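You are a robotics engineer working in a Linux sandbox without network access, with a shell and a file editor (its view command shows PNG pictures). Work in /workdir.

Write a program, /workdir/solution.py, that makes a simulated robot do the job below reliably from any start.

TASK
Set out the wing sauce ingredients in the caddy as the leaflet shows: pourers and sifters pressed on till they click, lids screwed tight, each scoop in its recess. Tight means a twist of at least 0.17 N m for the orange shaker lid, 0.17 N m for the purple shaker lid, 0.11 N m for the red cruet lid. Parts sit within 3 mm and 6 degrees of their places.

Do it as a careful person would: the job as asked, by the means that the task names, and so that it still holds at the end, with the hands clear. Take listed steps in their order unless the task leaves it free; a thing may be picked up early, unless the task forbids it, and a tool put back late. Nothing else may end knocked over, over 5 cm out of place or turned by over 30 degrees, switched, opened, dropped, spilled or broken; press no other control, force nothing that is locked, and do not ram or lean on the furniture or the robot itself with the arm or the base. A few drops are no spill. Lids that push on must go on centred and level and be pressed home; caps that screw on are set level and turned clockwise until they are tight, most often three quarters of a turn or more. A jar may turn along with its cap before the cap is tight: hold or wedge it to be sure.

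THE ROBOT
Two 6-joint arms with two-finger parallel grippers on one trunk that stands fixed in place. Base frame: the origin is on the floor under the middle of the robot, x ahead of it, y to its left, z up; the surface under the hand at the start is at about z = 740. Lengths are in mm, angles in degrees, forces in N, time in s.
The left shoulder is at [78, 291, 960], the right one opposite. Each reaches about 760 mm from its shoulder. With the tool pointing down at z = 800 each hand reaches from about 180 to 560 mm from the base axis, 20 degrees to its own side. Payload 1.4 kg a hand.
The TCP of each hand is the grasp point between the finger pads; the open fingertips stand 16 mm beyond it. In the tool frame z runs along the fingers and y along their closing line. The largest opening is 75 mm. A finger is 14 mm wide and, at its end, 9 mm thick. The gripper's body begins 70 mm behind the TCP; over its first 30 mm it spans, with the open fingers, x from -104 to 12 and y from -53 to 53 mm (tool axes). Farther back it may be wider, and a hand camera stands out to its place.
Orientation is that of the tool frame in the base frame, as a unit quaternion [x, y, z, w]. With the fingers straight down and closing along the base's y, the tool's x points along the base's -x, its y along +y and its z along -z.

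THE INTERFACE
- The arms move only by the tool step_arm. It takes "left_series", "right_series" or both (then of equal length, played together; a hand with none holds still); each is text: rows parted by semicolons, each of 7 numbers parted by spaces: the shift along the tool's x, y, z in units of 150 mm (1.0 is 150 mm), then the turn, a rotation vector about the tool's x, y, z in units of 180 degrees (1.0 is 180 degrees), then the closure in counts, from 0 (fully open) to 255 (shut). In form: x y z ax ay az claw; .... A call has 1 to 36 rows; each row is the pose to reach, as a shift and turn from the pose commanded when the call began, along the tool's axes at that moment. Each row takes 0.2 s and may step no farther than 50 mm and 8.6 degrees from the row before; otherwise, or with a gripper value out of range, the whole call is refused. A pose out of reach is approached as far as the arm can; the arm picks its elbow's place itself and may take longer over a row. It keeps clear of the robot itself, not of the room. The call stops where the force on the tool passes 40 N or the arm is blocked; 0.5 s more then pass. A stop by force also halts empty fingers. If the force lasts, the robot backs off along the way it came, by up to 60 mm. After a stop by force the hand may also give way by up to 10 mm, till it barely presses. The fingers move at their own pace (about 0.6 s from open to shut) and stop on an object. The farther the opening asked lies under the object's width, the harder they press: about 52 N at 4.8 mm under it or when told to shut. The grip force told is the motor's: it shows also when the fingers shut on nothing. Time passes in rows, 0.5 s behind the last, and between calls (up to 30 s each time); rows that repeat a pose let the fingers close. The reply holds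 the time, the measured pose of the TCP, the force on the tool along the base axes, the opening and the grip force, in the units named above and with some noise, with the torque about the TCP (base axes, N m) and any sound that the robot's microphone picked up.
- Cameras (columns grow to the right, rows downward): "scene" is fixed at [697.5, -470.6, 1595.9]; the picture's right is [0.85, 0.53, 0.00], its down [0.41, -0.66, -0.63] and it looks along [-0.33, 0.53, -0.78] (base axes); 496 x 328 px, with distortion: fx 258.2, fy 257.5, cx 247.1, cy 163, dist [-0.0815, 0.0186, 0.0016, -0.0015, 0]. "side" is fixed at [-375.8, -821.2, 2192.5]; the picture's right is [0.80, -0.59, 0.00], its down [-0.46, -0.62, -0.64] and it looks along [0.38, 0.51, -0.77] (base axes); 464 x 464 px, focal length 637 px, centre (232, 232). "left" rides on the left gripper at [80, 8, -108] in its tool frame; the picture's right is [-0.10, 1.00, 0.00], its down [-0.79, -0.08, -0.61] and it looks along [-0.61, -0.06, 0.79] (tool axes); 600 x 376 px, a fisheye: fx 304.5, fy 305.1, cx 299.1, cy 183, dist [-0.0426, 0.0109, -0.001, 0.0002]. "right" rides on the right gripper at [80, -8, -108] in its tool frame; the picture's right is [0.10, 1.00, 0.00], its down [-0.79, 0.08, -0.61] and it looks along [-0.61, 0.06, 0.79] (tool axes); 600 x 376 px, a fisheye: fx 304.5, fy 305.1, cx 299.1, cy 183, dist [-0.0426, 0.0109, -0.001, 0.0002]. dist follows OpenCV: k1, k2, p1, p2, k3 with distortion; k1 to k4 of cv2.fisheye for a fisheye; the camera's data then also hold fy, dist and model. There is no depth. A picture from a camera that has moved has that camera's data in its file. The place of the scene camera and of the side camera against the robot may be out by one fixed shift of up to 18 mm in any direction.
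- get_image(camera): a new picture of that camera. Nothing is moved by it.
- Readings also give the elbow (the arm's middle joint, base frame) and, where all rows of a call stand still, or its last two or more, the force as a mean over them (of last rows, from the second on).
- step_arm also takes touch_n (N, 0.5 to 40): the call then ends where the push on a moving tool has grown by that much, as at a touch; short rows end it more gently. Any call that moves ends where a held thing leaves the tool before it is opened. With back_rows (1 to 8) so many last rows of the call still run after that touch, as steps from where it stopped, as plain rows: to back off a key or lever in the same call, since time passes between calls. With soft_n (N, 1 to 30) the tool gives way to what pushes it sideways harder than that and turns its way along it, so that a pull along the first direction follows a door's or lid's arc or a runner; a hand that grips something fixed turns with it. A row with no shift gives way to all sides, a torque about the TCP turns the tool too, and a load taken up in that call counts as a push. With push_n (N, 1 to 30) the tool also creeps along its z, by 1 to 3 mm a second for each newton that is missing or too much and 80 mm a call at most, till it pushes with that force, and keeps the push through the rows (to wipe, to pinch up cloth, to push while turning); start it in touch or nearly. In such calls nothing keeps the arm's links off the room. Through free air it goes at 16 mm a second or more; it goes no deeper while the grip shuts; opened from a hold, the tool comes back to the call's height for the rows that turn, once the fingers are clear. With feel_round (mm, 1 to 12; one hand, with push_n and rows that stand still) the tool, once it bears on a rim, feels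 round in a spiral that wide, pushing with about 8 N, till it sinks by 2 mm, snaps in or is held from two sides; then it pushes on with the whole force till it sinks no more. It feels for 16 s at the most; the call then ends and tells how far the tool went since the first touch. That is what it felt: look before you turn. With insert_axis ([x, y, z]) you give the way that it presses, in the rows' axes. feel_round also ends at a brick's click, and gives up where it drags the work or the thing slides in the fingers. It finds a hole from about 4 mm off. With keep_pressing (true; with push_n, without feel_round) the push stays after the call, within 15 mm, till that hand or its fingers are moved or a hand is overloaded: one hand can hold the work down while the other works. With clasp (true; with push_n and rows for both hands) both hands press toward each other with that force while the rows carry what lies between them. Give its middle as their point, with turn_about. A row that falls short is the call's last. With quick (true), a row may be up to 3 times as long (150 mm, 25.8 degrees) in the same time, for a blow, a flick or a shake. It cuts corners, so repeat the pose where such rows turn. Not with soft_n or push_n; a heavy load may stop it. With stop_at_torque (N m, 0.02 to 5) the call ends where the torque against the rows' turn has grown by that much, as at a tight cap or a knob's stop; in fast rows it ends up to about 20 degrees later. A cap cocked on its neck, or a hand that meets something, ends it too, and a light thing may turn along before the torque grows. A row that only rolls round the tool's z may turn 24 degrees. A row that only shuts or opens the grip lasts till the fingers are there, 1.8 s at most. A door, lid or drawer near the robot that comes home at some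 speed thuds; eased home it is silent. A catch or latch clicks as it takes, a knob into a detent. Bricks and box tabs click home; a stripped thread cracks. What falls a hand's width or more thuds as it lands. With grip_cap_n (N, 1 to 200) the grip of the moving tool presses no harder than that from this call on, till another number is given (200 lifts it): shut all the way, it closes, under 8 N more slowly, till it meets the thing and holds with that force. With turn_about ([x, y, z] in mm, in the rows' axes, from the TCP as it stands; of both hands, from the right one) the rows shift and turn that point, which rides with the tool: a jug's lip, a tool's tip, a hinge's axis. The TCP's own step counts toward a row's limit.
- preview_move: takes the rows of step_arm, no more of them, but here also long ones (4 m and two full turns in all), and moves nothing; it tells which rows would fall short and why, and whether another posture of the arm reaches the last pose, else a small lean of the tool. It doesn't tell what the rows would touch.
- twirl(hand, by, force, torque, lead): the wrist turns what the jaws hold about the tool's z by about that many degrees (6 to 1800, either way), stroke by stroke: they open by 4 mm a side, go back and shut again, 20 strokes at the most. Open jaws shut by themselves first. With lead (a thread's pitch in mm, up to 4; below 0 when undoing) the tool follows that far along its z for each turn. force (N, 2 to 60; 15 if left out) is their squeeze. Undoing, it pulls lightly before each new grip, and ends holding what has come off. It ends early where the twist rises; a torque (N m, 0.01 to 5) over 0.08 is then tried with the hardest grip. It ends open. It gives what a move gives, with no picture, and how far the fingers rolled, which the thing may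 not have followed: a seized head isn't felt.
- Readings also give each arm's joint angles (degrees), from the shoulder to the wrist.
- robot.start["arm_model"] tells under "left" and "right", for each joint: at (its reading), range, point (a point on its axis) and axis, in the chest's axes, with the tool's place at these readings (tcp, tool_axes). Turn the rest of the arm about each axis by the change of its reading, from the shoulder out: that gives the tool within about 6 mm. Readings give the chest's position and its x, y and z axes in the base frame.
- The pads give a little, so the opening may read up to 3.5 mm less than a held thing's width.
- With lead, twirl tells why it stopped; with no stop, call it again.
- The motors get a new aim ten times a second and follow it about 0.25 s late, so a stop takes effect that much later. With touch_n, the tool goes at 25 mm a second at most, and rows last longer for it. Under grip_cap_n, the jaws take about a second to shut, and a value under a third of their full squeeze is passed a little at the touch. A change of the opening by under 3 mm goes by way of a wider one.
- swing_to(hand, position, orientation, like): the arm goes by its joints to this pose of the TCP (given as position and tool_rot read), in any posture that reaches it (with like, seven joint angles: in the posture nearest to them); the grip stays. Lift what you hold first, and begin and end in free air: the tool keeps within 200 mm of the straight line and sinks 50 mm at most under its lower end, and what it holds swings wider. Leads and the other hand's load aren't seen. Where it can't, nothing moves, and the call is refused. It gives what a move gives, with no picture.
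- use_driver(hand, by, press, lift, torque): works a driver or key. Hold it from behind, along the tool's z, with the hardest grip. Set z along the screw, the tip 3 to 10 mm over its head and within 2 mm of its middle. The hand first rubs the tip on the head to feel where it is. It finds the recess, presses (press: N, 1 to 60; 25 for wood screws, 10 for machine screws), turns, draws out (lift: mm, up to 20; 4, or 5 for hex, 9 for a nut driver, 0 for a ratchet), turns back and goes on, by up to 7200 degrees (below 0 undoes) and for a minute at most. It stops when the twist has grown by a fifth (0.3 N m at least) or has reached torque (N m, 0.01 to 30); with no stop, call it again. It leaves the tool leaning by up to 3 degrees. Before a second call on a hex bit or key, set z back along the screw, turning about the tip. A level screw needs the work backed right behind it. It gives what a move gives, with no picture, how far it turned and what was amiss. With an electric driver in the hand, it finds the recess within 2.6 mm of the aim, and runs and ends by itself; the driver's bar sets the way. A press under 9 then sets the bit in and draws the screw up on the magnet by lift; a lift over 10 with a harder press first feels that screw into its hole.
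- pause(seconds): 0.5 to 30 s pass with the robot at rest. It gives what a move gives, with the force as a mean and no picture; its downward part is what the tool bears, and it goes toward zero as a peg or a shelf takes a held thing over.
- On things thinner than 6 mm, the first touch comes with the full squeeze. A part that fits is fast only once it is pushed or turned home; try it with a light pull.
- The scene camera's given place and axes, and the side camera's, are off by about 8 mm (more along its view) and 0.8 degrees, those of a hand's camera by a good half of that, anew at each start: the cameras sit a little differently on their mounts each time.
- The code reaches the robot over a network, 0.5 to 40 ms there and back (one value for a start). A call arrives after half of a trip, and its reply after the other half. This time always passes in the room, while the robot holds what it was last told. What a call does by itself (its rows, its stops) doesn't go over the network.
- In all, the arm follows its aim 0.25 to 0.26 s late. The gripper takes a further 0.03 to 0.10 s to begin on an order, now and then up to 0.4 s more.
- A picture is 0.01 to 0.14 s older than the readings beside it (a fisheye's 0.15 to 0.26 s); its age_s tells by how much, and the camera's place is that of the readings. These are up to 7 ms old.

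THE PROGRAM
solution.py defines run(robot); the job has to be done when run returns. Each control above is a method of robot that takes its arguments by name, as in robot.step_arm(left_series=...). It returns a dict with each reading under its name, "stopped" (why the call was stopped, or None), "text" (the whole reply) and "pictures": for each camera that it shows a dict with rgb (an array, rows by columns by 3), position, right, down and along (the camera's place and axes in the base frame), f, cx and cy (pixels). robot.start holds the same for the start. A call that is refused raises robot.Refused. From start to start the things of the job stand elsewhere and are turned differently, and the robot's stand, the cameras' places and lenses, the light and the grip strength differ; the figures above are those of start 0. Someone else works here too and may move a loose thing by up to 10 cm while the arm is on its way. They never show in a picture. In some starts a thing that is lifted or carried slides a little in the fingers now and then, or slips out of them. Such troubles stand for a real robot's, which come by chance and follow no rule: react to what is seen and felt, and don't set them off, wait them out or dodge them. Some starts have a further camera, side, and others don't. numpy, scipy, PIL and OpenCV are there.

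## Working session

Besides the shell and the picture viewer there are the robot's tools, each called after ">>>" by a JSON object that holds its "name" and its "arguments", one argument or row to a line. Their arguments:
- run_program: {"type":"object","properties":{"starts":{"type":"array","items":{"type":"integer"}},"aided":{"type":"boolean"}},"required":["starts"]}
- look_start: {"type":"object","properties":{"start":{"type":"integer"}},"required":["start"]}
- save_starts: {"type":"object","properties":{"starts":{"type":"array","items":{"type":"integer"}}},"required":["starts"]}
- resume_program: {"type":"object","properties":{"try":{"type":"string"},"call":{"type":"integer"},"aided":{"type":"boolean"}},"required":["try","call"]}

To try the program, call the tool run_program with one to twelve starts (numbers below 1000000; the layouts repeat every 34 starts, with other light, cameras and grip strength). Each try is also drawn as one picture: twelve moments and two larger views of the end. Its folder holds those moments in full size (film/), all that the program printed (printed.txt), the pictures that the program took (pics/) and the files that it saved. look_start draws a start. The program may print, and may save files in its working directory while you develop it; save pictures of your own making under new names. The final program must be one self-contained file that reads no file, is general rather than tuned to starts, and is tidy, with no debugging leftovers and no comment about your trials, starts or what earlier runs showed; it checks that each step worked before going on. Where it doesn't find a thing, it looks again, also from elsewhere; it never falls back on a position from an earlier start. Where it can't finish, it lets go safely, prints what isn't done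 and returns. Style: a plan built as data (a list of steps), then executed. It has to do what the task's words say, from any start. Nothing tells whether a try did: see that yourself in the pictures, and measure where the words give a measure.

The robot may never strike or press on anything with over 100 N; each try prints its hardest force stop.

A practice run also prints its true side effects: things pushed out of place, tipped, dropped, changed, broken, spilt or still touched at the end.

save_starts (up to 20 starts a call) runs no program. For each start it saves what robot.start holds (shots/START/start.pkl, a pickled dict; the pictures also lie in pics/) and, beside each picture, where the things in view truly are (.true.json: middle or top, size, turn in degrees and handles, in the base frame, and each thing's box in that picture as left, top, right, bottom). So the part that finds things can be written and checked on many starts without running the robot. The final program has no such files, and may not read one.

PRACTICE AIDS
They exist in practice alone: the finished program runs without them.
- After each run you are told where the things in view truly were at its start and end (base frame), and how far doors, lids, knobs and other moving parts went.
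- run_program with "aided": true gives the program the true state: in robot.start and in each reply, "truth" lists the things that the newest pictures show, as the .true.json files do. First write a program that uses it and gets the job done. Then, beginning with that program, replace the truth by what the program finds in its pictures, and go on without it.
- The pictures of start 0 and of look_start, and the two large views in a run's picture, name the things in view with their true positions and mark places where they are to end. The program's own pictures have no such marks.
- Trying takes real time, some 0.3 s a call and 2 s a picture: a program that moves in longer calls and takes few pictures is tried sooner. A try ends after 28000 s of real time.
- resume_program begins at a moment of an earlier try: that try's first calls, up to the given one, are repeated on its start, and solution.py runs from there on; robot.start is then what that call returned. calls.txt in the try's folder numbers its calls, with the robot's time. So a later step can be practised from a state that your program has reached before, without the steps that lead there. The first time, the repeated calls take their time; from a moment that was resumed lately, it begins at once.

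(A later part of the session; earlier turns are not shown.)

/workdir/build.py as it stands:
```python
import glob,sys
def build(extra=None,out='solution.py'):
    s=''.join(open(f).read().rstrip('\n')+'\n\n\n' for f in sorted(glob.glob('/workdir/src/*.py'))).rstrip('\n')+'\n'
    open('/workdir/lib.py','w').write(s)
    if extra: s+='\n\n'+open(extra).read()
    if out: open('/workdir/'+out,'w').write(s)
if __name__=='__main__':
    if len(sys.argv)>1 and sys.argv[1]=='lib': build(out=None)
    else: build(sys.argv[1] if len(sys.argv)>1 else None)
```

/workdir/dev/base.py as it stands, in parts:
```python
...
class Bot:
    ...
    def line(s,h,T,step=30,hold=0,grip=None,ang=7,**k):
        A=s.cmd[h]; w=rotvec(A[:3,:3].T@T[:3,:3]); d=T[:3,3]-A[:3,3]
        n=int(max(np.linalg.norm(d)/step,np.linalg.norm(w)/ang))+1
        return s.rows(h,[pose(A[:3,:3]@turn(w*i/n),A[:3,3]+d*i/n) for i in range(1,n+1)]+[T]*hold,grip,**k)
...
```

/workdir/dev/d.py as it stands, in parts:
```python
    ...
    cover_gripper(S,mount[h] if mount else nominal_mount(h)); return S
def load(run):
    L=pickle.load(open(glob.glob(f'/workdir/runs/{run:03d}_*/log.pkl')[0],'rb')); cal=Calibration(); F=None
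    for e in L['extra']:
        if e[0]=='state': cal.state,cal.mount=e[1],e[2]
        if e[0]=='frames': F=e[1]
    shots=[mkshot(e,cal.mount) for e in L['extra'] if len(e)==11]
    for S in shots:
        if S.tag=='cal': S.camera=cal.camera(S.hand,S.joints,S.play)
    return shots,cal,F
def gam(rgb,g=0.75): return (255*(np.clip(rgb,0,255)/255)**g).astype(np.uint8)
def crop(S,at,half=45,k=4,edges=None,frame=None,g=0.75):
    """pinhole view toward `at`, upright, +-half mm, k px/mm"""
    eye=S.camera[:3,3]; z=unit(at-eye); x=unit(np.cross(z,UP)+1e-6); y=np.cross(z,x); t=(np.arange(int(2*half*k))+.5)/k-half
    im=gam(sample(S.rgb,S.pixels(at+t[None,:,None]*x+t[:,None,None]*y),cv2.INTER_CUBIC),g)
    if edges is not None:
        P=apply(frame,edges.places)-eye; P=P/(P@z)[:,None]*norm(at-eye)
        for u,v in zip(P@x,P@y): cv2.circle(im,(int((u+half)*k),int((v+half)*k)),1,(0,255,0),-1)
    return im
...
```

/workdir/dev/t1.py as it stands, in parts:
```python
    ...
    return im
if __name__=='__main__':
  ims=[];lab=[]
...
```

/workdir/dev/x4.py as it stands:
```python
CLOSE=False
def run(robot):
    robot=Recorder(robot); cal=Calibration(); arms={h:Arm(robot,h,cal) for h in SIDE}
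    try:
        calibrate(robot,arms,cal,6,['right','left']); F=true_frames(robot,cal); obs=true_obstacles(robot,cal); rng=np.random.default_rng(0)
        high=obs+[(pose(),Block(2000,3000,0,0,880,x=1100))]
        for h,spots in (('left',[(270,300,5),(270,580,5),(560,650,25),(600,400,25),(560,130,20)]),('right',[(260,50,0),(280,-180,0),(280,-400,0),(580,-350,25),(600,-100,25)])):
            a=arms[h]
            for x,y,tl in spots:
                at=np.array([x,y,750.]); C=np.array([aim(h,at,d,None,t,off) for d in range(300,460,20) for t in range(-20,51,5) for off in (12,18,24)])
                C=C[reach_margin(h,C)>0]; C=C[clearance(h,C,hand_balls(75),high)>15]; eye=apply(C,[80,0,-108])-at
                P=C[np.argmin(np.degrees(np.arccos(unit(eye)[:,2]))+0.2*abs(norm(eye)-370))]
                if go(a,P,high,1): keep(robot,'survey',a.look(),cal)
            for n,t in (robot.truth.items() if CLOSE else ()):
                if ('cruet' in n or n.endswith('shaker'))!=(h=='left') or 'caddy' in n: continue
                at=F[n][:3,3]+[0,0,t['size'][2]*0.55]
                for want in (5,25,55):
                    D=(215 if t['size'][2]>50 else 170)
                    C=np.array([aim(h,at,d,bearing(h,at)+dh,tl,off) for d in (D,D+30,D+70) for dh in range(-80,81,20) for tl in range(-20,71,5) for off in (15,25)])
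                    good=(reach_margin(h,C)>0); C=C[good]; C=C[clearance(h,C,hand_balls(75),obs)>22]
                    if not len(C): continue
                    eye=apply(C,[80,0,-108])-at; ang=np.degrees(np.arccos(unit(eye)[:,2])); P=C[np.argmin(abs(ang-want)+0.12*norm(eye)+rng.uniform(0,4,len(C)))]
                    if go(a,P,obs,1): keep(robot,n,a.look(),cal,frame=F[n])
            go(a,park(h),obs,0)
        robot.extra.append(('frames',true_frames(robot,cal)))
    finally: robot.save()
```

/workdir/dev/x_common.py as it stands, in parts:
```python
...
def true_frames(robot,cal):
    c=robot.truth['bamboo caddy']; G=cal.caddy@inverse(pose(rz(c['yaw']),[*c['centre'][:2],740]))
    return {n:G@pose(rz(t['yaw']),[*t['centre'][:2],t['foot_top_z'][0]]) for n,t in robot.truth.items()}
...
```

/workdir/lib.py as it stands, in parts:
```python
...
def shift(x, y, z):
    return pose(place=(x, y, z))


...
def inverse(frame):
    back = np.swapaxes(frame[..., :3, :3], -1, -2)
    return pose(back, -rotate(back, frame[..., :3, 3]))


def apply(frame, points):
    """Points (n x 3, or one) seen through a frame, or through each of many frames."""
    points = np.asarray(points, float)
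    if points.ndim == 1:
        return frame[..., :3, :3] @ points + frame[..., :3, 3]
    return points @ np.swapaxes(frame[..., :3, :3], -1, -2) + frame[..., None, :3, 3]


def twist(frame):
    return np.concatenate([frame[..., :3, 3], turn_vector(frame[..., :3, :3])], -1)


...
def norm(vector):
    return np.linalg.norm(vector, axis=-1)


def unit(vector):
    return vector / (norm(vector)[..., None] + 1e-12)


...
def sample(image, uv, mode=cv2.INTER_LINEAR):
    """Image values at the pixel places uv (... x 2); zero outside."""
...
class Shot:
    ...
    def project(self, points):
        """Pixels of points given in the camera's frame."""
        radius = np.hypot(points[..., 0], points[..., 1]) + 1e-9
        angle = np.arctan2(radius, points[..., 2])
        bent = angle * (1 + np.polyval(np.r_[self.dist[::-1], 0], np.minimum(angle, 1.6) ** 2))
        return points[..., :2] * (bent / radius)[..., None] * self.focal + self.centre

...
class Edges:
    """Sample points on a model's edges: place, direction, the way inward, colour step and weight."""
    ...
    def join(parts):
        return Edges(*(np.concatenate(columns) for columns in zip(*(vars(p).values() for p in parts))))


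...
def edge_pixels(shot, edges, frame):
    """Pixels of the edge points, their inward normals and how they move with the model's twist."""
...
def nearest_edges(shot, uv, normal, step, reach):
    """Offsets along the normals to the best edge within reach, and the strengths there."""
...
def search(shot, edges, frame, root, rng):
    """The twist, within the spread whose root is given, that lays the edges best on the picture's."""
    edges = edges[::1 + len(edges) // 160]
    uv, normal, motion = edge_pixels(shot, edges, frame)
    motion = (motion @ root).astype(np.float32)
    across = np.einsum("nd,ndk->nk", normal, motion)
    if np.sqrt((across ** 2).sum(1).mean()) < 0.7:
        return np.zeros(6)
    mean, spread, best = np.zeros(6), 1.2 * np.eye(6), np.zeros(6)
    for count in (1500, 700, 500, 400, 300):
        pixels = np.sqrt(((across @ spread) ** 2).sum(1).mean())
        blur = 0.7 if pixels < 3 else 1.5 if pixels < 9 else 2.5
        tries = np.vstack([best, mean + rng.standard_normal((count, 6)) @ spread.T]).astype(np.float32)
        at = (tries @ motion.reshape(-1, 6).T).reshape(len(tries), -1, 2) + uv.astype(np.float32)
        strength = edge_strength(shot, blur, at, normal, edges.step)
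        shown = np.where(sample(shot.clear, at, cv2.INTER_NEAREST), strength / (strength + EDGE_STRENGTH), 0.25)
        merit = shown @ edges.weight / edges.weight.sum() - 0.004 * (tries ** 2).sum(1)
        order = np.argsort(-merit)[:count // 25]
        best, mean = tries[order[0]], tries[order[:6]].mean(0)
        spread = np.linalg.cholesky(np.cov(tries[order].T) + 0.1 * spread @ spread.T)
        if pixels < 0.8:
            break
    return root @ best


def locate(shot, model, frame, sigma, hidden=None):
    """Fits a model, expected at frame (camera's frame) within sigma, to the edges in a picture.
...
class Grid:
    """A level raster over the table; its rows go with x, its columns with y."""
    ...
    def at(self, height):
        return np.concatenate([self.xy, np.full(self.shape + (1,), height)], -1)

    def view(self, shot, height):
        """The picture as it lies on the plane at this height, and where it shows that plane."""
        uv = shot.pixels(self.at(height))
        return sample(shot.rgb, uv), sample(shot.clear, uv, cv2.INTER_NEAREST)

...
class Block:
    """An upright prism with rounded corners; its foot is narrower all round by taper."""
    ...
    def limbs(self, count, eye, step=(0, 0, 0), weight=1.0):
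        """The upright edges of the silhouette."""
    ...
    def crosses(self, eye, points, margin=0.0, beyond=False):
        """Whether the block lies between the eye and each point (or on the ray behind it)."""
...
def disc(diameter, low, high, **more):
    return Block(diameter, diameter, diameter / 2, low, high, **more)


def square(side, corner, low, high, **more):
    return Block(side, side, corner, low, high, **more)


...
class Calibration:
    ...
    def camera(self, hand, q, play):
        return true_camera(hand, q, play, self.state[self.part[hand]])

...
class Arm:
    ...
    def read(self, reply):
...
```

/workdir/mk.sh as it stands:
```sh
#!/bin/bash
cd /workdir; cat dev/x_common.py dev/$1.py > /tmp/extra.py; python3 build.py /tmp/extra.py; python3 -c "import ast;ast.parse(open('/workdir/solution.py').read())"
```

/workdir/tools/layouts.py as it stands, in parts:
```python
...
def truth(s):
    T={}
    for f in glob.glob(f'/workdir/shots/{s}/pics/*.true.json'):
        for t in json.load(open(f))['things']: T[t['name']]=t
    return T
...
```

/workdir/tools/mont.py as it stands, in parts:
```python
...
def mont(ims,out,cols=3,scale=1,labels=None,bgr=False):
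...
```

>>> {"name": "run_program", "arguments": {
  "starts": [1,2,3,7,9,12],
  "aided": true
}}

```text
start 1: the program ran to its end; ended at 108 s after 71 calls; force stops 0; side effects: none; picture: runs/014_start1/film.png
truly, at the start (base frame, mm): bamboo caddy middle [500.0, 10.0, 757.0], turned -90.0 degrees; soy cruet middle [735.0, 318.0, 801.0], turned -6.0 degrees; vinegar cruet middle [360.0, 335.0, 807.0], turned 131.0 degrees; ginger shaker middle [425.0, 256.0, 788.0], turned -78.0 degrees; garlic shaker middle [474.0, 486.0, 787.0], turned -159.0 degrees; maple cruet middle [555.0, 268.0, 808.0], turned 77.0 degrees; half tablespoon scoop middle [437.0, -223.0, 752.0], turned -90.0 degrees; half teaspoon scoop middle [406.0, -393.0, 752.0], turned 84.0 degrees; teaspoon scoop middle [436.0, -277.0, 752.0], turned -90.0 degrees; tablespoon scoop middle [569.0, -312.0, 754.0], turned -95.0 degrees; blue pourer middle [403.0, -467.0, 754.0], turned -47.0 degrees; beige pourer middle [644.0, -166.0, 754.0], turned 79.0 degrees; yellow sifter middle [710.0, -413.0, 745.0], turned 82.0 degrees; orange shaker lid middle [580.0, -464.0, 750.0], turned 64.0 degrees; white sifter middle [714.0, -284.0, 745.0], turned 174.0 degrees; purple shaker lid middle [339.0, -37.0, 750.0], turned -124.0 degrees
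truly, at the end (base frame, mm): bamboo caddy middle [500.0, 10.0, 757.0], turned -90.0 degrees; soy cruet middle [735.0, 318.0, 801.0], turned -6.0 degrees; vinegar cruet middle [360.0, 335.0, 807.0], turned 131.0 degrees; ginger shaker middle [425.0, 256.0, 788.0], turned -78.0 degrees; garlic shaker middle [474.0, 486.0, 787.0], turned -159.0 degrees; maple cruet middle [555.0, 268.0, 808.0], turned 77.0 degrees; half tablespoon scoop middle [437.0, -223.0, 752.0], turned -90.0 degrees; half teaspoon scoop middle [406.0, -393.0, 752.0], turned 84.0 degrees; teaspoon scoop middle [436.0, -277.0, 752.0], turned -90.0 degrees; tablespoon scoop middle [569.0, -312.0, 754.0], turned -95.0 degrees; blue pourer middle [403.0, -467.0, 754.0], turned -47.0 degrees; beige pourer middle [644.0, -166.0, 754.0], turned 79.0 degrees; yellow sifter middle [710.0, -413.0, 745.0], turned 82.0 degrees; orange shaker lid middle [580.0, -464.0, 750.0], turned 64.0 degrees; white sifter middle [714.0, -284.0, 745.0], turned 174.0 degrees; purple shaker lid middle [339.0, -37.0, 750.0], turned -124.0 degrees
mount [ 4.55  2.6  -0.81 -0.5   0.39 -0.16]
mount [-0.95  3.08 -3.83 -0.04  0.24 -0.08]
caddy [500.98  22.2  -88.73]

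start 2: the program ran to its end; ended at 103 s after 70 calls; force stops 0; side effects: none; picture: runs/014_start2/film.png
truly, at the start (base frame, mm): bamboo caddy middle [375.0, 22.0, 757.0], turned -89.0 degrees; soy cruet middle [444.0, 421.0, 805.0], turned -91.0 degrees; vinegar cruet middle [431.0, 494.0, 803.0], turned -82.0 degrees; ginger shaker middle [303.0, 298.0, 788.0], turned 83.0 degrees; garlic shaker middle [391.0, 320.0, 791.0], turned -146.0 degrees; maple cruet middle [482.0, 233.0, 808.0], turned 87.0 degrees; half tablespoon scoop middle [337.0, -223.0, 752.0], turned -90.0 degrees; half teaspoon scoop middle [306.0, -354.0, 752.0], turned 130.0 degrees; teaspoon scoop middle [336.0, -277.0, 752.0], turned -90.0 degrees; tablespoon scoop middle [293.0, -450.0, 750.0], turned 92.0 degrees; blue pourer middle [591.0, -457.0, 754.0], turned 59.0 degrees; beige pourer middle [516.0, -209.0, 758.0], turned -165.0 degrees; yellow sifter middle [590.0, -328.0, 745.0], turned -45.0 degrees; orange shaker lid middle [413.0, -369.0, 754.0], turned 59.0 degrees; white sifter middle [489.0, -345.0, 749.0], turned 86.0 degrees; purple shaker lid middle [540.0, -20.0, 750.0], turned -86.0 degrees
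truly, at the end (base frame, mm): bamboo caddy middle [375.0, 22.0, 757.0], turned -89.0 degrees; soy cruet middle [444.0, 421.0, 805.0], turned -91.0 degrees; vinegar cruet middle [431.0, 494.0, 803.0], turned -82.0 degrees; ginger shaker middle [303.0, 298.0, 788.0], turned 83.0 degrees; garlic shaker middle [391.0, 320.0, 791.0], turned -146.0 degrees; maple cruet middle [482.0, 233.0, 808.0], turned 87.0 degrees; half tablespoon scoop middle [337.0, -223.0, 752.0], turned -90.0 degrees; half teaspoon scoop middle [306.0, -354.0, 752.0], turned 130.0 degrees; teaspoon scoop middle [336.0, -277.0, 752.0], turned -90.0 degrees; tablespoon scoop middle [293.0, -450.0, 750.0], turned 92.0 degrees; blue pourer middle [591.0, -457.0, 754.0], turned 59.0 degrees; beige pourer middle [516.0, -209.0, 758.0], turned -165.0 degrees; yellow sifter middle [590.0, -328.0, 745.0], turned -45.0 degrees; orange shaker lid middle [413.0, -369.0, 754.0], turned 59.0 degrees; white sifter middle [489.0, -345.0, 749.0], turned 86.0 degrees; purple shaker lid middle [540.0, -20.0, 750.0], turned -86.0 degrees
mount [-8.3   3.7   8.53 -0.08  0.22 -0.06]
mount [-4.82  0.68  6.37 -0.29  0.27 -0.01]
caddy [372.35  29.83 -87.62]

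start 3: the program ran to its end; ended at 109 s after 70 calls; force stops 0; side effects: none; picture: runs/014_start3/film.png
truly, at the start (base frame, mm): bamboo caddy middle [526.0, 48.0, 757.0], turned 86.0 degrees; soy cruet middle [671.0, 568.0, 801.0], turned 19.0 degrees; vinegar cruet middle [604.0, 406.0, 807.0], turned -65.0 degrees; ginger shaker middle [461.0, 306.0, 788.0], turned 150.0 degrees; garlic shaker middle [535.0, 538.0, 787.0], turned 178.0 degrees; maple cruet middle [543.0, 290.0, 808.0], turned -67.0 degrees; half tablespoon scoop middle [437.0, -173.0, 752.0], turned -90.0 degrees; half teaspoon scoop middle [547.0, -422.0, 748.0], turned -92.0 degrees; teaspoon scoop middle [605.0, -251.0, 752.0], turned 83.0 degrees; tablespoon scoop middle [439.0, -283.0, 754.0], turned -90.0 degrees; blue pourer middle [378.0, -433.0, 754.0], turned -59.0 degrees; beige pourer middle [366.0, -23.0, 754.0], turned 125.0 degrees; yellow sifter middle [315.0, -216.0, 745.0], turned -103.0 degrees; orange shaker lid middle [639.0, -174.0, 754.0], turned -17.0 degrees; white sifter middle [566.0, -330.0, 749.0], turned 179.0 degrees; purple shaker lid middle [720.0, -246.0, 750.0], turned 75.0 degrees
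truly, at the end (base frame, mm): bamboo caddy middle [526.0, 48.0, 757.0], turned 86.0 degrees; soy cruet middle [671.0, 568.0, 801.0], turned 19.0 degrees; vinegar cruet middle [604.0, 406.0, 807.0], turned -65.0 degrees; ginger shaker middle [461.0, 306.0, 788.0], turned 150.0 degrees; garlic shaker middle [535.0, 538.0, 787.0], turned 178.0 degrees; maple cruet middle [543.0, 290.0, 808.0], turned -67.0 degrees; half tablespoon scoop middle [437.0, -173.0, 752.0], turned -90.0 degrees; half teaspoon scoop middle [547.0, -422.0, 748.0], turned -92.0 degrees; teaspoon scoop middle [605.0, -251.0, 752.0], turned 83.0 degrees; tablespoon scoop middle [439.0, -283.0, 754.0], turned -90.0 degrees; blue pourer middle [378.0, -433.0, 754.0], turned -59.0 degrees; beige pourer middle [366.0, -23.0, 754.0], turned 125.0 degrees; yellow sifter middle [315.0, -216.0, 745.0], turned -103.0 degrees; orange shaker lid middle [639.0, -174.0, 754.0], turned -17.0 degrees; white sifter middle [566.0, -330.0, 749.0], turned 179.0 degrees; purple shaker lid middle [720.0, -246.0, 750.0], turned 75.0 degrees
mount [-3.15 -1.74  0.7  -0.24 -0.22  0.1 ]
mount [-5.96 -1.7   6.25 -0.31  0.13  0.18]
caddy [521.93  50.79  86.23]

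start 7: the program ran to its end; ended at 103 s after 71 calls; force stops 0; side effects: none; picture: runs/014_start7/film.png
truly, at the start (base frame, mm): bamboo caddy middle [400.0, 110.0, 757.0], turned -90.0 degrees; soy cruet middle [430.0, 567.0, 801.0], turned -74.0 degrees; vinegar cruet middle [535.0, 459.0, 807.0], turned 106.0 degrees; ginger shaker middle [525.0, 362.0, 788.0], turned -77.0 degrees; garlic shaker middle [427.0, 342.0, 791.0], turned 20.0 degrees; maple cruet middle [458.0, 427.0, 808.0], turned 167.0 degrees; half tablespoon scoop middle [337.0, -123.0, 752.0], turned -90.0 degrees; half teaspoon scoop middle [499.0, -321.0, 752.0], turned -56.0 degrees; teaspoon scoop middle [601.0, -161.0, 748.0], turned -171.0 degrees; tablespoon scoop middle [339.0, -233.0, 754.0], turned -90.0 degrees; blue pourer middle [278.0, -349.0, 754.0], turned -160.0 degrees; beige pourer middle [617.0, -259.0, 754.0], turned -171.0 degrees; yellow sifter middle [352.0, -347.0, 745.0], turned 166.0 degrees; orange shaker lid middle [460.0, -121.0, 754.0], turned -35.0 degrees; white sifter middle [575.0, 240.0, 745.0], turned 130.0 degrees; purple shaker lid middle [214.0, 91.0, 750.0], turned -55.0 degrees
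truly, at the end (base frame, mm): bamboo caddy middle [400.0, 110.0, 757.0], turned -90.0 degrees; soy cruet middle [430.0, 567.0, 801.0], turned -74.0 degrees; vinegar cruet middle [535.0, 459.0, 807.0], turned 106.0 degrees; ginger shaker middle [525.0, 362.0, 788.0], turned -77.0 degrees; garlic shaker middle [427.0, 342.0, 791.0], turned 20.0 degrees; maple cruet middle [458.0, 427.0, 808.0], turned 167.0 degrees; half tablespoon scoop middle [337.0, -123.0, 752.0], turned -90.0 degrees; half teaspoon scoop middle [499.0, -321.0, 752.0], turned -56.0 degrees; teaspoon scoop middle [601.0, -161.0, 748.0], turned -171.0 degrees; tablespoon scoop middle [339.0, -233.0, 754.0], turned -90.0 degrees; blue pourer middle [278.0, -349.0, 754.0], turned -160.0 degrees; beige pourer middle [617.0, -259.0, 754.0], turned -171.0 degrees; yellow sifter middle [352.0, -347.0, 745.0], turned 166.0 degrees; orange shaker lid middle [460.0, -121.0, 754.0], turned -35.0 degrees; white sifter middle [575.0, 240.0, 745.0], turned 130.0 degrees; purple shaker lid middle [214.0, 91.0, 750.0], turned -55.0 degrees
mount [ 3.24 -4.19 -7.94 -0.05  0.16  0.19]
mount [ 3.04  1.45 -2.51  0.23  0.17  0.07]
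caddy [395.22 115.25 -88.82]

start 9: the program ran to its end; ended at 113 s after 71 calls; force stops 0; side effects: none; picture: runs/014_start9/film.png
truly, at the start (base frame, mm): bamboo caddy middle [429.0, 219.0, 757.0], turned 6.0 degrees; soy cruet middle [695.0, 511.0, 801.0], turned 111.0 degrees; vinegar cruet middle [501.0, 698.0, 803.0], turned -170.0 degrees; ginger shaker middle [504.0, 445.0, 788.0], turned 170.0 degrees; garlic shaker middle [333.0, 467.0, 791.0], turned 42.0 degrees; maple cruet middle [280.0, 561.0, 808.0], turned 36.0 degrees; half tablespoon scoop middle [337.0, -23.0, 752.0], turned -90.0 degrees; half teaspoon scoop middle [305.0, -244.0, 753.0], turned -40.0 degrees; teaspoon scoop middle [575.0, -264.0, 748.0], turned 103.0 degrees; tablespoon scoop middle [415.0, -135.0, 754.0], turned -91.0 degrees; blue pourer middle [221.0, -47.0, 754.0], turned 113.0 degrees; beige pourer middle [284.0, 40.0, 754.0], turned -115.0 degrees; yellow sifter middle [349.0, 33.0, 745.0], turned -76.0 degrees; orange shaker lid middle [614.0, -98.0, 750.0], turned -76.0 degrees; white sifter middle [473.0, -61.0, 749.0], turned 152.0 degrees; purple shaker lid middle [542.0, 51.0, 750.0], turned 88.0 degrees
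truly, at the end (base frame, mm): bamboo caddy middle [429.0, 219.0, 757.0], turned 6.0 degrees; soy cruet middle [695.0, 511.0, 801.0], turned 111.0 degrees; vinegar cruet middle [501.0, 698.0, 803.0], turned -170.0 degrees; ginger shaker middle [504.0, 445.0, 788.0], turned 170.0 degrees; garlic shaker middle [333.0, 467.0, 791.0], turned 42.0 degrees; maple cruet middle [280.0, 561.0, 808.0], turned 36.0 degrees; half tablespoon scoop middle [337.0, -23.0, 752.0], turned -90.0 degrees; half teaspoon scoop middle [305.0, -244.0, 753.0], turned -40.0 degrees; teaspoon scoop middle [575.0, -264.0, 748.0], turned 103.0 degrees; tablespoon scoop middle [415.0, -135.0, 754.0], turned -91.0 degrees; blue pourer middle [221.0, -47.0, 754.0], turned 113.0 degrees; beige pourer middle [284.0, 40.0, 754.0], turned -115.0 degrees; yellow sifter middle [349.0, 33.0, 745.0], turned -76.0 degrees; orange shaker lid middle [614.0, -98.0, 750.0], turned -76.0 degrees; white sifter middle [473.0, -61.0, 749.0], turned 152.0 degrees; purple shaker lid middle [542.0, 51.0, 750.0], turned 88.0 degrees
cal right 4 0.648239511009804 0.8498868357367336
cal right 5 0.6671597688674905 1.2899635664582287
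cal right 6 0.6652266446797372 0.6016996472562062
mount [-6.82 -0.65  4.91 -0.06  0.24  0.03]
mount [-7.4   1.08  2.23 -0.31  0.06  0.23]
caddy [436.47 217.64   5.53]

start 12: the program ran to its end; ended at 105 s after 71 calls; force stops 0; side effects: none; picture: runs/014_start12/film.png
truly, at the start (base frame, mm): bamboo caddy middle [413.0, 46.0, 757.0], turned -9.0 degrees; soy cruet middle [446.0, 370.0, 805.0], turned 48.0 degrees; vinegar cruet middle [434.0, 243.0, 807.0], turned 125.0 degrees; ginger shaker middle [368.0, 334.0, 788.0], turned -87.0 degrees; garlic shaker middle [372.0, 482.0, 787.0], turned 150.0 degrees; maple cruet middle [526.0, 244.0, 808.0], turned -88.0 degrees; half tablespoon scoop middle [337.0, -223.0, 752.0], turned -90.0 degrees; half teaspoon scoop middle [361.0, -344.0, 752.0], turned 101.0 degrees; teaspoon scoop middle [259.0, -284.0, 752.0], turned -101.0 degrees; tablespoon scoop middle [433.0, -472.0, 750.0], turned 90.0 degrees; blue pourer middle [261.0, -462.0, 754.0], turned -55.0 degrees; beige pourer middle [547.0, -449.0, 754.0], turned 94.0 degrees; yellow sifter middle [445.0, -240.0, 749.0], turned -66.0 degrees; orange shaker lid middle [616.0, -252.0, 750.0], turned -120.0 degrees; white sifter middle [556.0, -146.0, 745.0], turned 5.0 degrees; purple shaker lid middle [611.0, -410.0, 750.0], turned 9.0 degrees
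truly, at the end (base frame, mm): bamboo caddy middle [413.0, 46.0, 757.0], turned -9.0 degrees; soy cruet middle [446.0, 370.0, 805.0], turned 48.0 degrees; vinegar cruet middle [434.0, 243.0, 807.0], turned 125.0 degrees; ginger shaker middle [368.0, 334.0, 788.0], turned -87.0 degrees; garlic shaker middle [372.0, 482.0, 787.0], turned 150.0 degrees; maple cruet middle [526.0, 244.0, 808.0], turned -88.0 degrees; half tablespoon scoop middle [337.0, -223.0, 752.0], turned -90.0 degrees; half teaspoon scoop middle [361.0, -344.0, 752.0], turned 101.0 degrees; teaspoon scoop middle [259.0, -284.0, 752.0], turned -101.0 degrees; tablespoon scoop middle [433.0, -472.0, 750.0], turned 90.0 degrees; blue pourer middle [261.0, -462.0, 754.0], turned -55.0 degrees; beige pourer middle [547.0, -449.0, 754.0], turned 94.0 degrees; yellow sifter middle [445.0, -240.0, 749.0], turned -66.0 degrees; orange shaker lid middle [616.0, -252.0, 750.0], turned -120.0 degrees; white sifter middle [556.0, -146.0, 745.0], turned 5.0 degrees; purple shaker lid middle [611.0, -410.0, 750.0], turned 9.0 degrees
cal right 5 0.6891736214700463 0.48721440511814346
mount [-3.69  3.9   0.49  0.26 -0.   -0.13]
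mount [-3.22  2.39  2.41  0.01  0.15 -0.24]
caddy [405.07  39.85  -9.86]
```

```bash
cd /workdir && sed -i "s|glob.glob(f'/workdir/runs/{run:03d}_\*/log.pkl')|glob.glob(f'/workdir/runs/{run:03d}_start{start}/log.pkl')|; s/def load(run):/def load(run,start='*'):/" dev/d.py && python3 - <<'E'
import sys; sys.path.insert(0,'dev')
from d import *
ims=[]
for s in (1,2,7,9):
    shots,cal,F=load(14,s); G=Grid(120,880,-600,800,1.6); acc=0; W=1e-9
    for S in shots:
        if S.tag!='survey': continue
        c,m=G.view(S,752); w=m*unit(S.camera[:3,3]-G.at(752))[...,2]**40; acc=acc+c*w[...,None]; W=W+w
    im=gam(acc/W[...,None]).copy()
    for x in range(200,880,100): cv2.line(im,(0,int((x-120)/1.6)),(2000,int((x-120)/1.6)),(0,255,0),1) if 0 else cv2.line(im,(0,int((x-120)/1.6)),(12,int((x-120)/1.6)),(0,255,0),1)
    ims.append(im[::-1,::-1])
mont(ims,'view/a.png',2)
E
```

```text
(no output)
```

View /workdir/view/a.png

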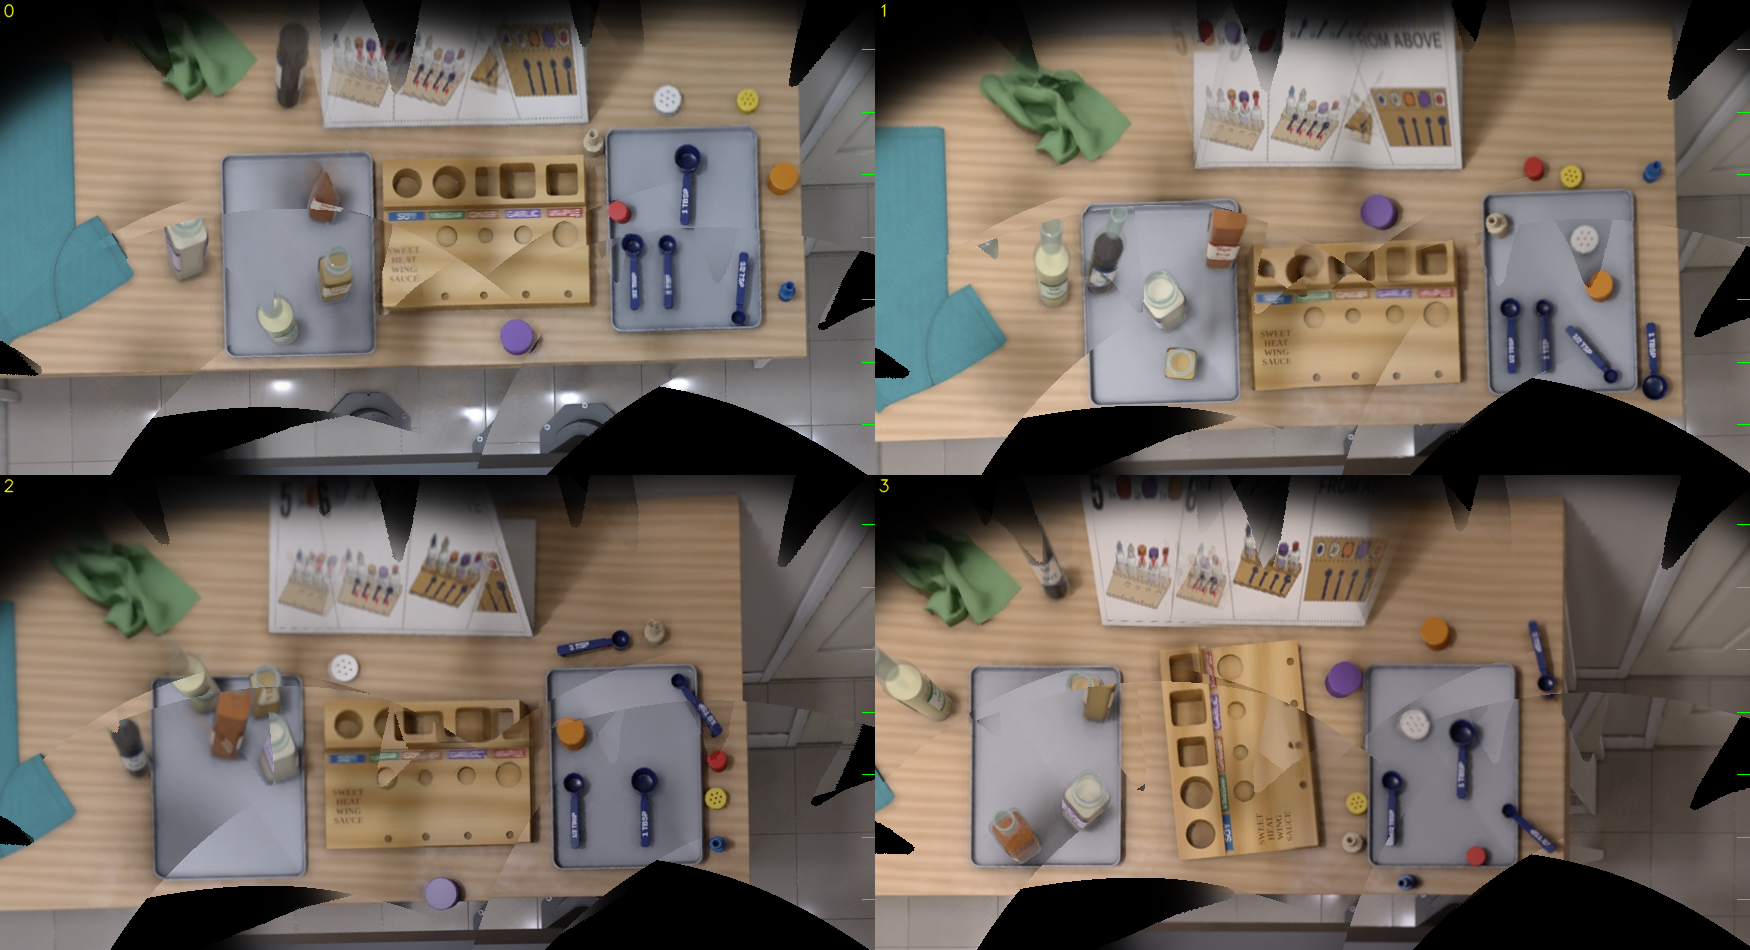

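```bash
cd /workdir && python3 - <<'E'
s=open('dev/x4.py').read()
s=s.replace('CLOSE=False','CLOSE=True')
s=s.replace("F=true_frames(robot,cal); obs","robot.truth['red lid']=dict(centre=[452,-262,752],size=[30,30,18],yaw=0,foot_top_z=[744,762]); F=true_frames(robot,cal); obs")
s=s.replace("for want in (5,25,55):","for want in (15,35,60,45):").replace("P=C[np.argmin(abs(ang-want)+0.12*norm(eye)+rng.uniform(0,4,len(C)))]","P=C[np.argmin(abs(ang-want)+0.12*norm(eye)+rng.uniform(0,8,len(C)))]").replace("for off in (15,25)]","for off in (21,27)]")
s=s.replace("(215 if t['size'][2]>50 else 170)","(215 if t['size'][2]>50 else 185 if 'scoop' in n else 160)")
open('dev/x4.py','w').write(s)
E
./mk.sh x4
```

```text
(no output)
```

>>> {"name": "run_program", "arguments": {
  "starts": [0],
  "aided": true
}}

```text
start 0: the program ran to its end; ended at 366 s after 264 calls; force stops 0; side effects: none; picture: runs/015_start0/film.png
truly, at the start (base frame, mm): bamboo caddy middle [380.0, 159.0, 757.0], turned -91.0 degrees; soy cruet middle [434.0, 489.0, 805.0], turned -63.0 degrees; vinegar cruet middle [303.0, 439.0, 807.0], turned 92.0 degrees; ginger shaker middle [295.0, 616.0, 784.0], turned 0.0 degrees; garlic shaker middle [614.0, 501.0, 787.0], turned -62.0 degrees; maple cruet middle [528.0, 499.0, 808.0], turned 59.0 degrees; half tablespoon scoop middle [345.0, -57.0, 752.0], turned -99.0 degrees; half teaspoon scoop middle [402.0, -312.0, 748.0], turned -61.0 degrees; teaspoon scoop middle [264.0, -183.0, 752.0], turned -73.0 degrees; tablespoon scoop middle [220.0, -35.0, 750.0], turned -180.0 degrees; blue pourer middle [277.0, -313.0, 754.0], turned 118.0 degrees; beige pourer middle [528.0, -92.0, 758.0], turned 131.0 degrees; yellow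 sifter middle [528.0, -316.0, 745.0], turned -118.0 degrees; orange shaker lid middle [540.0, 106.0, 750.0], turned 82.0 degrees; white sifter middle [455.0, -72.0, 749.0], turned -90.0 degrees; purple shaker lid middle [620.0, -169.0, 750.0], turned -39.0 degrees
truly, at the end (base frame, mm): bamboo caddy middle [380.0, 159.0, 757.0], turned -91.0 degrees; soy cruet middle [434.0, 489.0, 805.0], turned -63.0 degrees; vinegar cruet middle [303.0, 439.0, 807.0], turned 92.0 degrees; ginger shaker middle [295.0, 616.0, 784.0], turned 0.0 degrees; garlic shaker middle [614.0, 501.0, 787.0], turned -62.0 degrees; maple cruet middle [528.0, 499.0, 808.0], turned 59.0 degrees; half tablespoon scoop middle [345.0, -57.0, 752.0], turned -99.0 degrees; half teaspoon scoop middle [402.0, -312.0, 748.0], turned -61.0 degrees; teaspoon scoop middle [264.0, -183.0, 752.0], turned -73.0 degrees; tablespoon scoop middle [220.0, -35.0, 750.0], turned -180.0 degrees; blue pourer middle [277.0, -313.0, 754.0], turned 118.0 degrees; beige pourer middle [528.0, -92.0, 758.0], turned 131.0 degrees; yellow sifter middle [528.0, -316.0, 745.0], turned -118.0 degrees; orange shaker lid middle [540.0, 106.0, 750.0], turned 82.0 degrees; white sifter middle [455.0, -72.0, 749.0], turned -90.0 degrees; purple shaker lid middle [620.0, -169.0, 750.0], turned -39.0 degrees
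mount [ 1.26  4.97 -6.57 -0.22 -0.21  0.07]
mount [-0.24  1.33 -4.63 -0.03 -0.06 -0.05]
caddy [370.99 162.65 -91.46]
```

```bash
cd /workdir && cat > dev/shapefit.py <<'E'
from d import *
def edges_of(drawn,eye,opaque):
    parts=[]
    for b,rim,sides,foot in drawn:
        n=int(np.clip(round((b.width+b.depth)/8)*4,12,48)); own=[]
        if rim: own.append(b.rim(n,weight=rim))
        if sides: own.append(b.limbs(int(np.clip((b.high-b.low)/4+1,2,10)),eye,weight=sides))
        if foot: own.append(b.foot(n,eye,weight=foot))
        e=Edges.join(own)
        for o,*_ in drawn:
            if opaque and o is not b and o.high>b.high: e=e[~o.crosses(eye,e.places,-0.3)]
        parts.append(e)
    return Edges.join(parts)
def cruet(p,sq=False):
    return [(disc(p['neck'],p['nlow'],p['top']),1,1,1),(disc(p['bore'],0,p['top']),.5,0,0),
            (square(p['fill'],p['cr'] if sq else p['fill']/2,p['flow'],p['ftop']),1,1,1)]
def shaker(p):
    return [(disc(p['neck'],p['rtop'],p['top']),1,1,0),(disc(p['bore'],0,p['top']),1,0,0),(disc(p['ring'],p['nlow'],p['rtop']),.5,1,1),(square(p['fill'],p['cr'],p['flow'],p['ftop']),1,1,1)]
def pourer(p): return [(disc(p['d'],0,p['h']),1,1,1),(disc(p['spout'],p['h'],p['top']),1,1,0),(disc(p['bore'],0,p['top']),1,0,0)]
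def lid(p): return [(disc(p['d'],0,p['top']),1,1,1)]
def scoop(p): return [(disc(p['d'],0,p['h'],taper=p['taper']),1,1,1),(Block(p['w'],p['y0']-p['y1'],3,p['low'],p['top'],y=(p['y0']+p['y1'])/2),1,0,1)]
K={'soy cruet':(cruet,dict(neck=21,nlow=100,top=122,bore=16,fill=35,flow=4,ftop=80),()),
   'vinegar cruet':(cruet,dict(neck=27,nlow=103,top=126,bore=22,fill=40,flow=4,ftop=82),()),
   'maple cruet':(lambda p:cruet(p,1),dict(neck=24,nlow=108,top=128,bore=19,fill=39,cr=4,flow=4,ftop=88),()),
   'ginger shaker':(shaker,dict(neck=31,rtop=80,nlow=72,ring=36,top=88,bore=26,fill=36,cr=4,flow=4,ftop=58),()),
   'garlic shaker':(shaker,dict(neck=39,rtop=86,nlow=78,ring=44,top=94,bore=34,fill=45,cr=4,flow=4,ftop=62),()),
   'blue pourer':(pourer,dict(d=26,h=14,spout=14,bore=10,top=29),('d',)),'beige pourer':(pourer,dict(d=32,h=14,spout=14,bore=10,top=29),('d',)),
   'yellow sifter':(lid,dict(d=35,top=10),()),'white sifter':(lid,dict(d=43,top=10),()),'orange shaker lid':(lid,dict(d=43,top=20),()),'purple shaker lid':(lid,dict(d=51,top=20),()),'red lid':(lid,dict(d=30,top=17),())}
for n,d,h in (('half teaspoon',24,16),('teaspoon',29,16),('half tablespoon',33,16),('tablespoon',41,19)):
    K[n+' scoop']=(scoop,dict(d=d,h=h,taper=3,w=14,y0=-d/2-9,y1=-101.5,low=h-6,top=h),('y1',))
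if __name__=='__main__':
  shots=load(15)[0]+load(12)[0]; ims=[]
  for name in [n for n in K if any(a in n for a in sys.argv[1:])]:
    make,p,fixed=K[name]; op='pourer' in name or 'scoop' in name
    V=[S for S in shots if S.tag==name]; free=[k for k in p if k not in fixed and not(k=='top' and ('cruet' in name or name.endswith('shaker')))]
    model=lambda eye,p=p:edges_of(make(p),eye,op)
    off=shift(0,(113+(p['d']-24)*9/17)/2-p['d']/2,0) if 'scoop' in name else np.eye(4)
    F=[inverse(S.camera)@S.more['frame']@off for S in V]; E=list(F); ry_=2 if 'fill' in p and 'cr' in p or 'scoop' in name else .01; tl=5 if 'scoop' in name else .6
    sig=np.array([7,7,2.5,tl,.6,ry_])
    for it in range(8):
        fits=[locate(S,model,f,sig*(1 if it<2 else .4)) for S,f in zip(V,F)]; F=[f.frame for f in fits]
        H=np.eye(len(free))/3**2; g=np.zeros(len(free))
        for S,f,e0 in zip(V,fits,E):
            if f.support<0.35 or f.seen<0.6: continue
            eye=inverse(f.frame)[:3,3]; e=model(eye); uv,nrm,mot=edge_pixels(S,e,f.frame); o,st=nearest_edges(S,uv,nrm,e.step,3 if it<4 else 2); J=[]
            for k in free:
                e2=edges_of(make({**p,k:p[k]+1e-3}),eye,op); J.append(((S.project(apply(f.frame,e2.places))-uv)*nrm).sum(1)/1e-3 if len(e2)==len(e) else 0*o)
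            J=np.array(J).T; J[np.abs(J)>20]=0; B=np.einsum('nd,ndk->nk',nrm,mot); w=2*(st/(st+.06))**2/(1+(o/(1.5 if it<4 else .8))**2)*(sample(S.clear,uv,0)>0)
            P=np.diag(1/np.array([7,7,2,tl,.6,ry_])**2); A=np.linalg.inv(B.T@(B*w[:,None])+P); gb=B.T@(w*o)-P@twist(inverse(e0)@f.frame); X=J.T@(B*w[:,None])
            H+=J.T@(J*w[:,None])-X@A@X.T; g+=J.T@(w*o)-X@A@gb
        for k,dv in zip(free,np.linalg.solve(H,g)): p[k]+=np.clip(dv,-2,2)
    print(name,{k:round(float(v),1) for k,v in p.items()},np.array([f.support for f in fits]))
    for S,f in list(zip(V,fits))[1:4]:
        W=S.camera@f.frame; big='fill' in p; half=75 if big else 65 if 'scoop' in name else 35
        ims.append(crop(S,apply(W,[0,-42*('scoop' in name),p['top']/2]),half,(200 if not big else 225)/half*(0.75 if half==35 else 1),model(inverse(f.frame)[:3,3]),W))
  mont(ims,'view/a.png',6 if ims[0].shape[0]<350 else 4)
E
python3 dev/shapefit.py pourer sifter lid
```

```text
blue pourer {'d': 26.0, 'h': 13.5, 'spout': 14.6, 'bore': 10.5, 'top': 29.1} [0.86 0.82 0.81 0.83 0.59 0.85 0.83]
beige pourer {'d': 32.0, 'h': 14.0, 'spout': 14.7, 'bore': 10.3, 'top': 29.4} [0.72 0.76 0.84 0.73 0.93 0.75 0.78]
yellow sifter {'d': 35.1, 'top': 8.5} [0.85 0.92 0.97 0.83 0.87 0.92 0.47]
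white sifter {'d': 42.5, 'top': 8.2} [0.82 0.88 0.76 0.77 0.97 0.88 0.93]
orange shaker lid {'d': 42.4, 'top': 19.3} [0.79 0.92 0.67 0.9  0.97 0.96 0.94]
purple shaker lid {'d': 50.5, 'top': 19.2} [0.96 0.92 0.9  0.92 0.91 0.95 0.93]
red lid {'d': 29.4, 'top': 16.5} [0.86 0.93 0.89 0.97]
```

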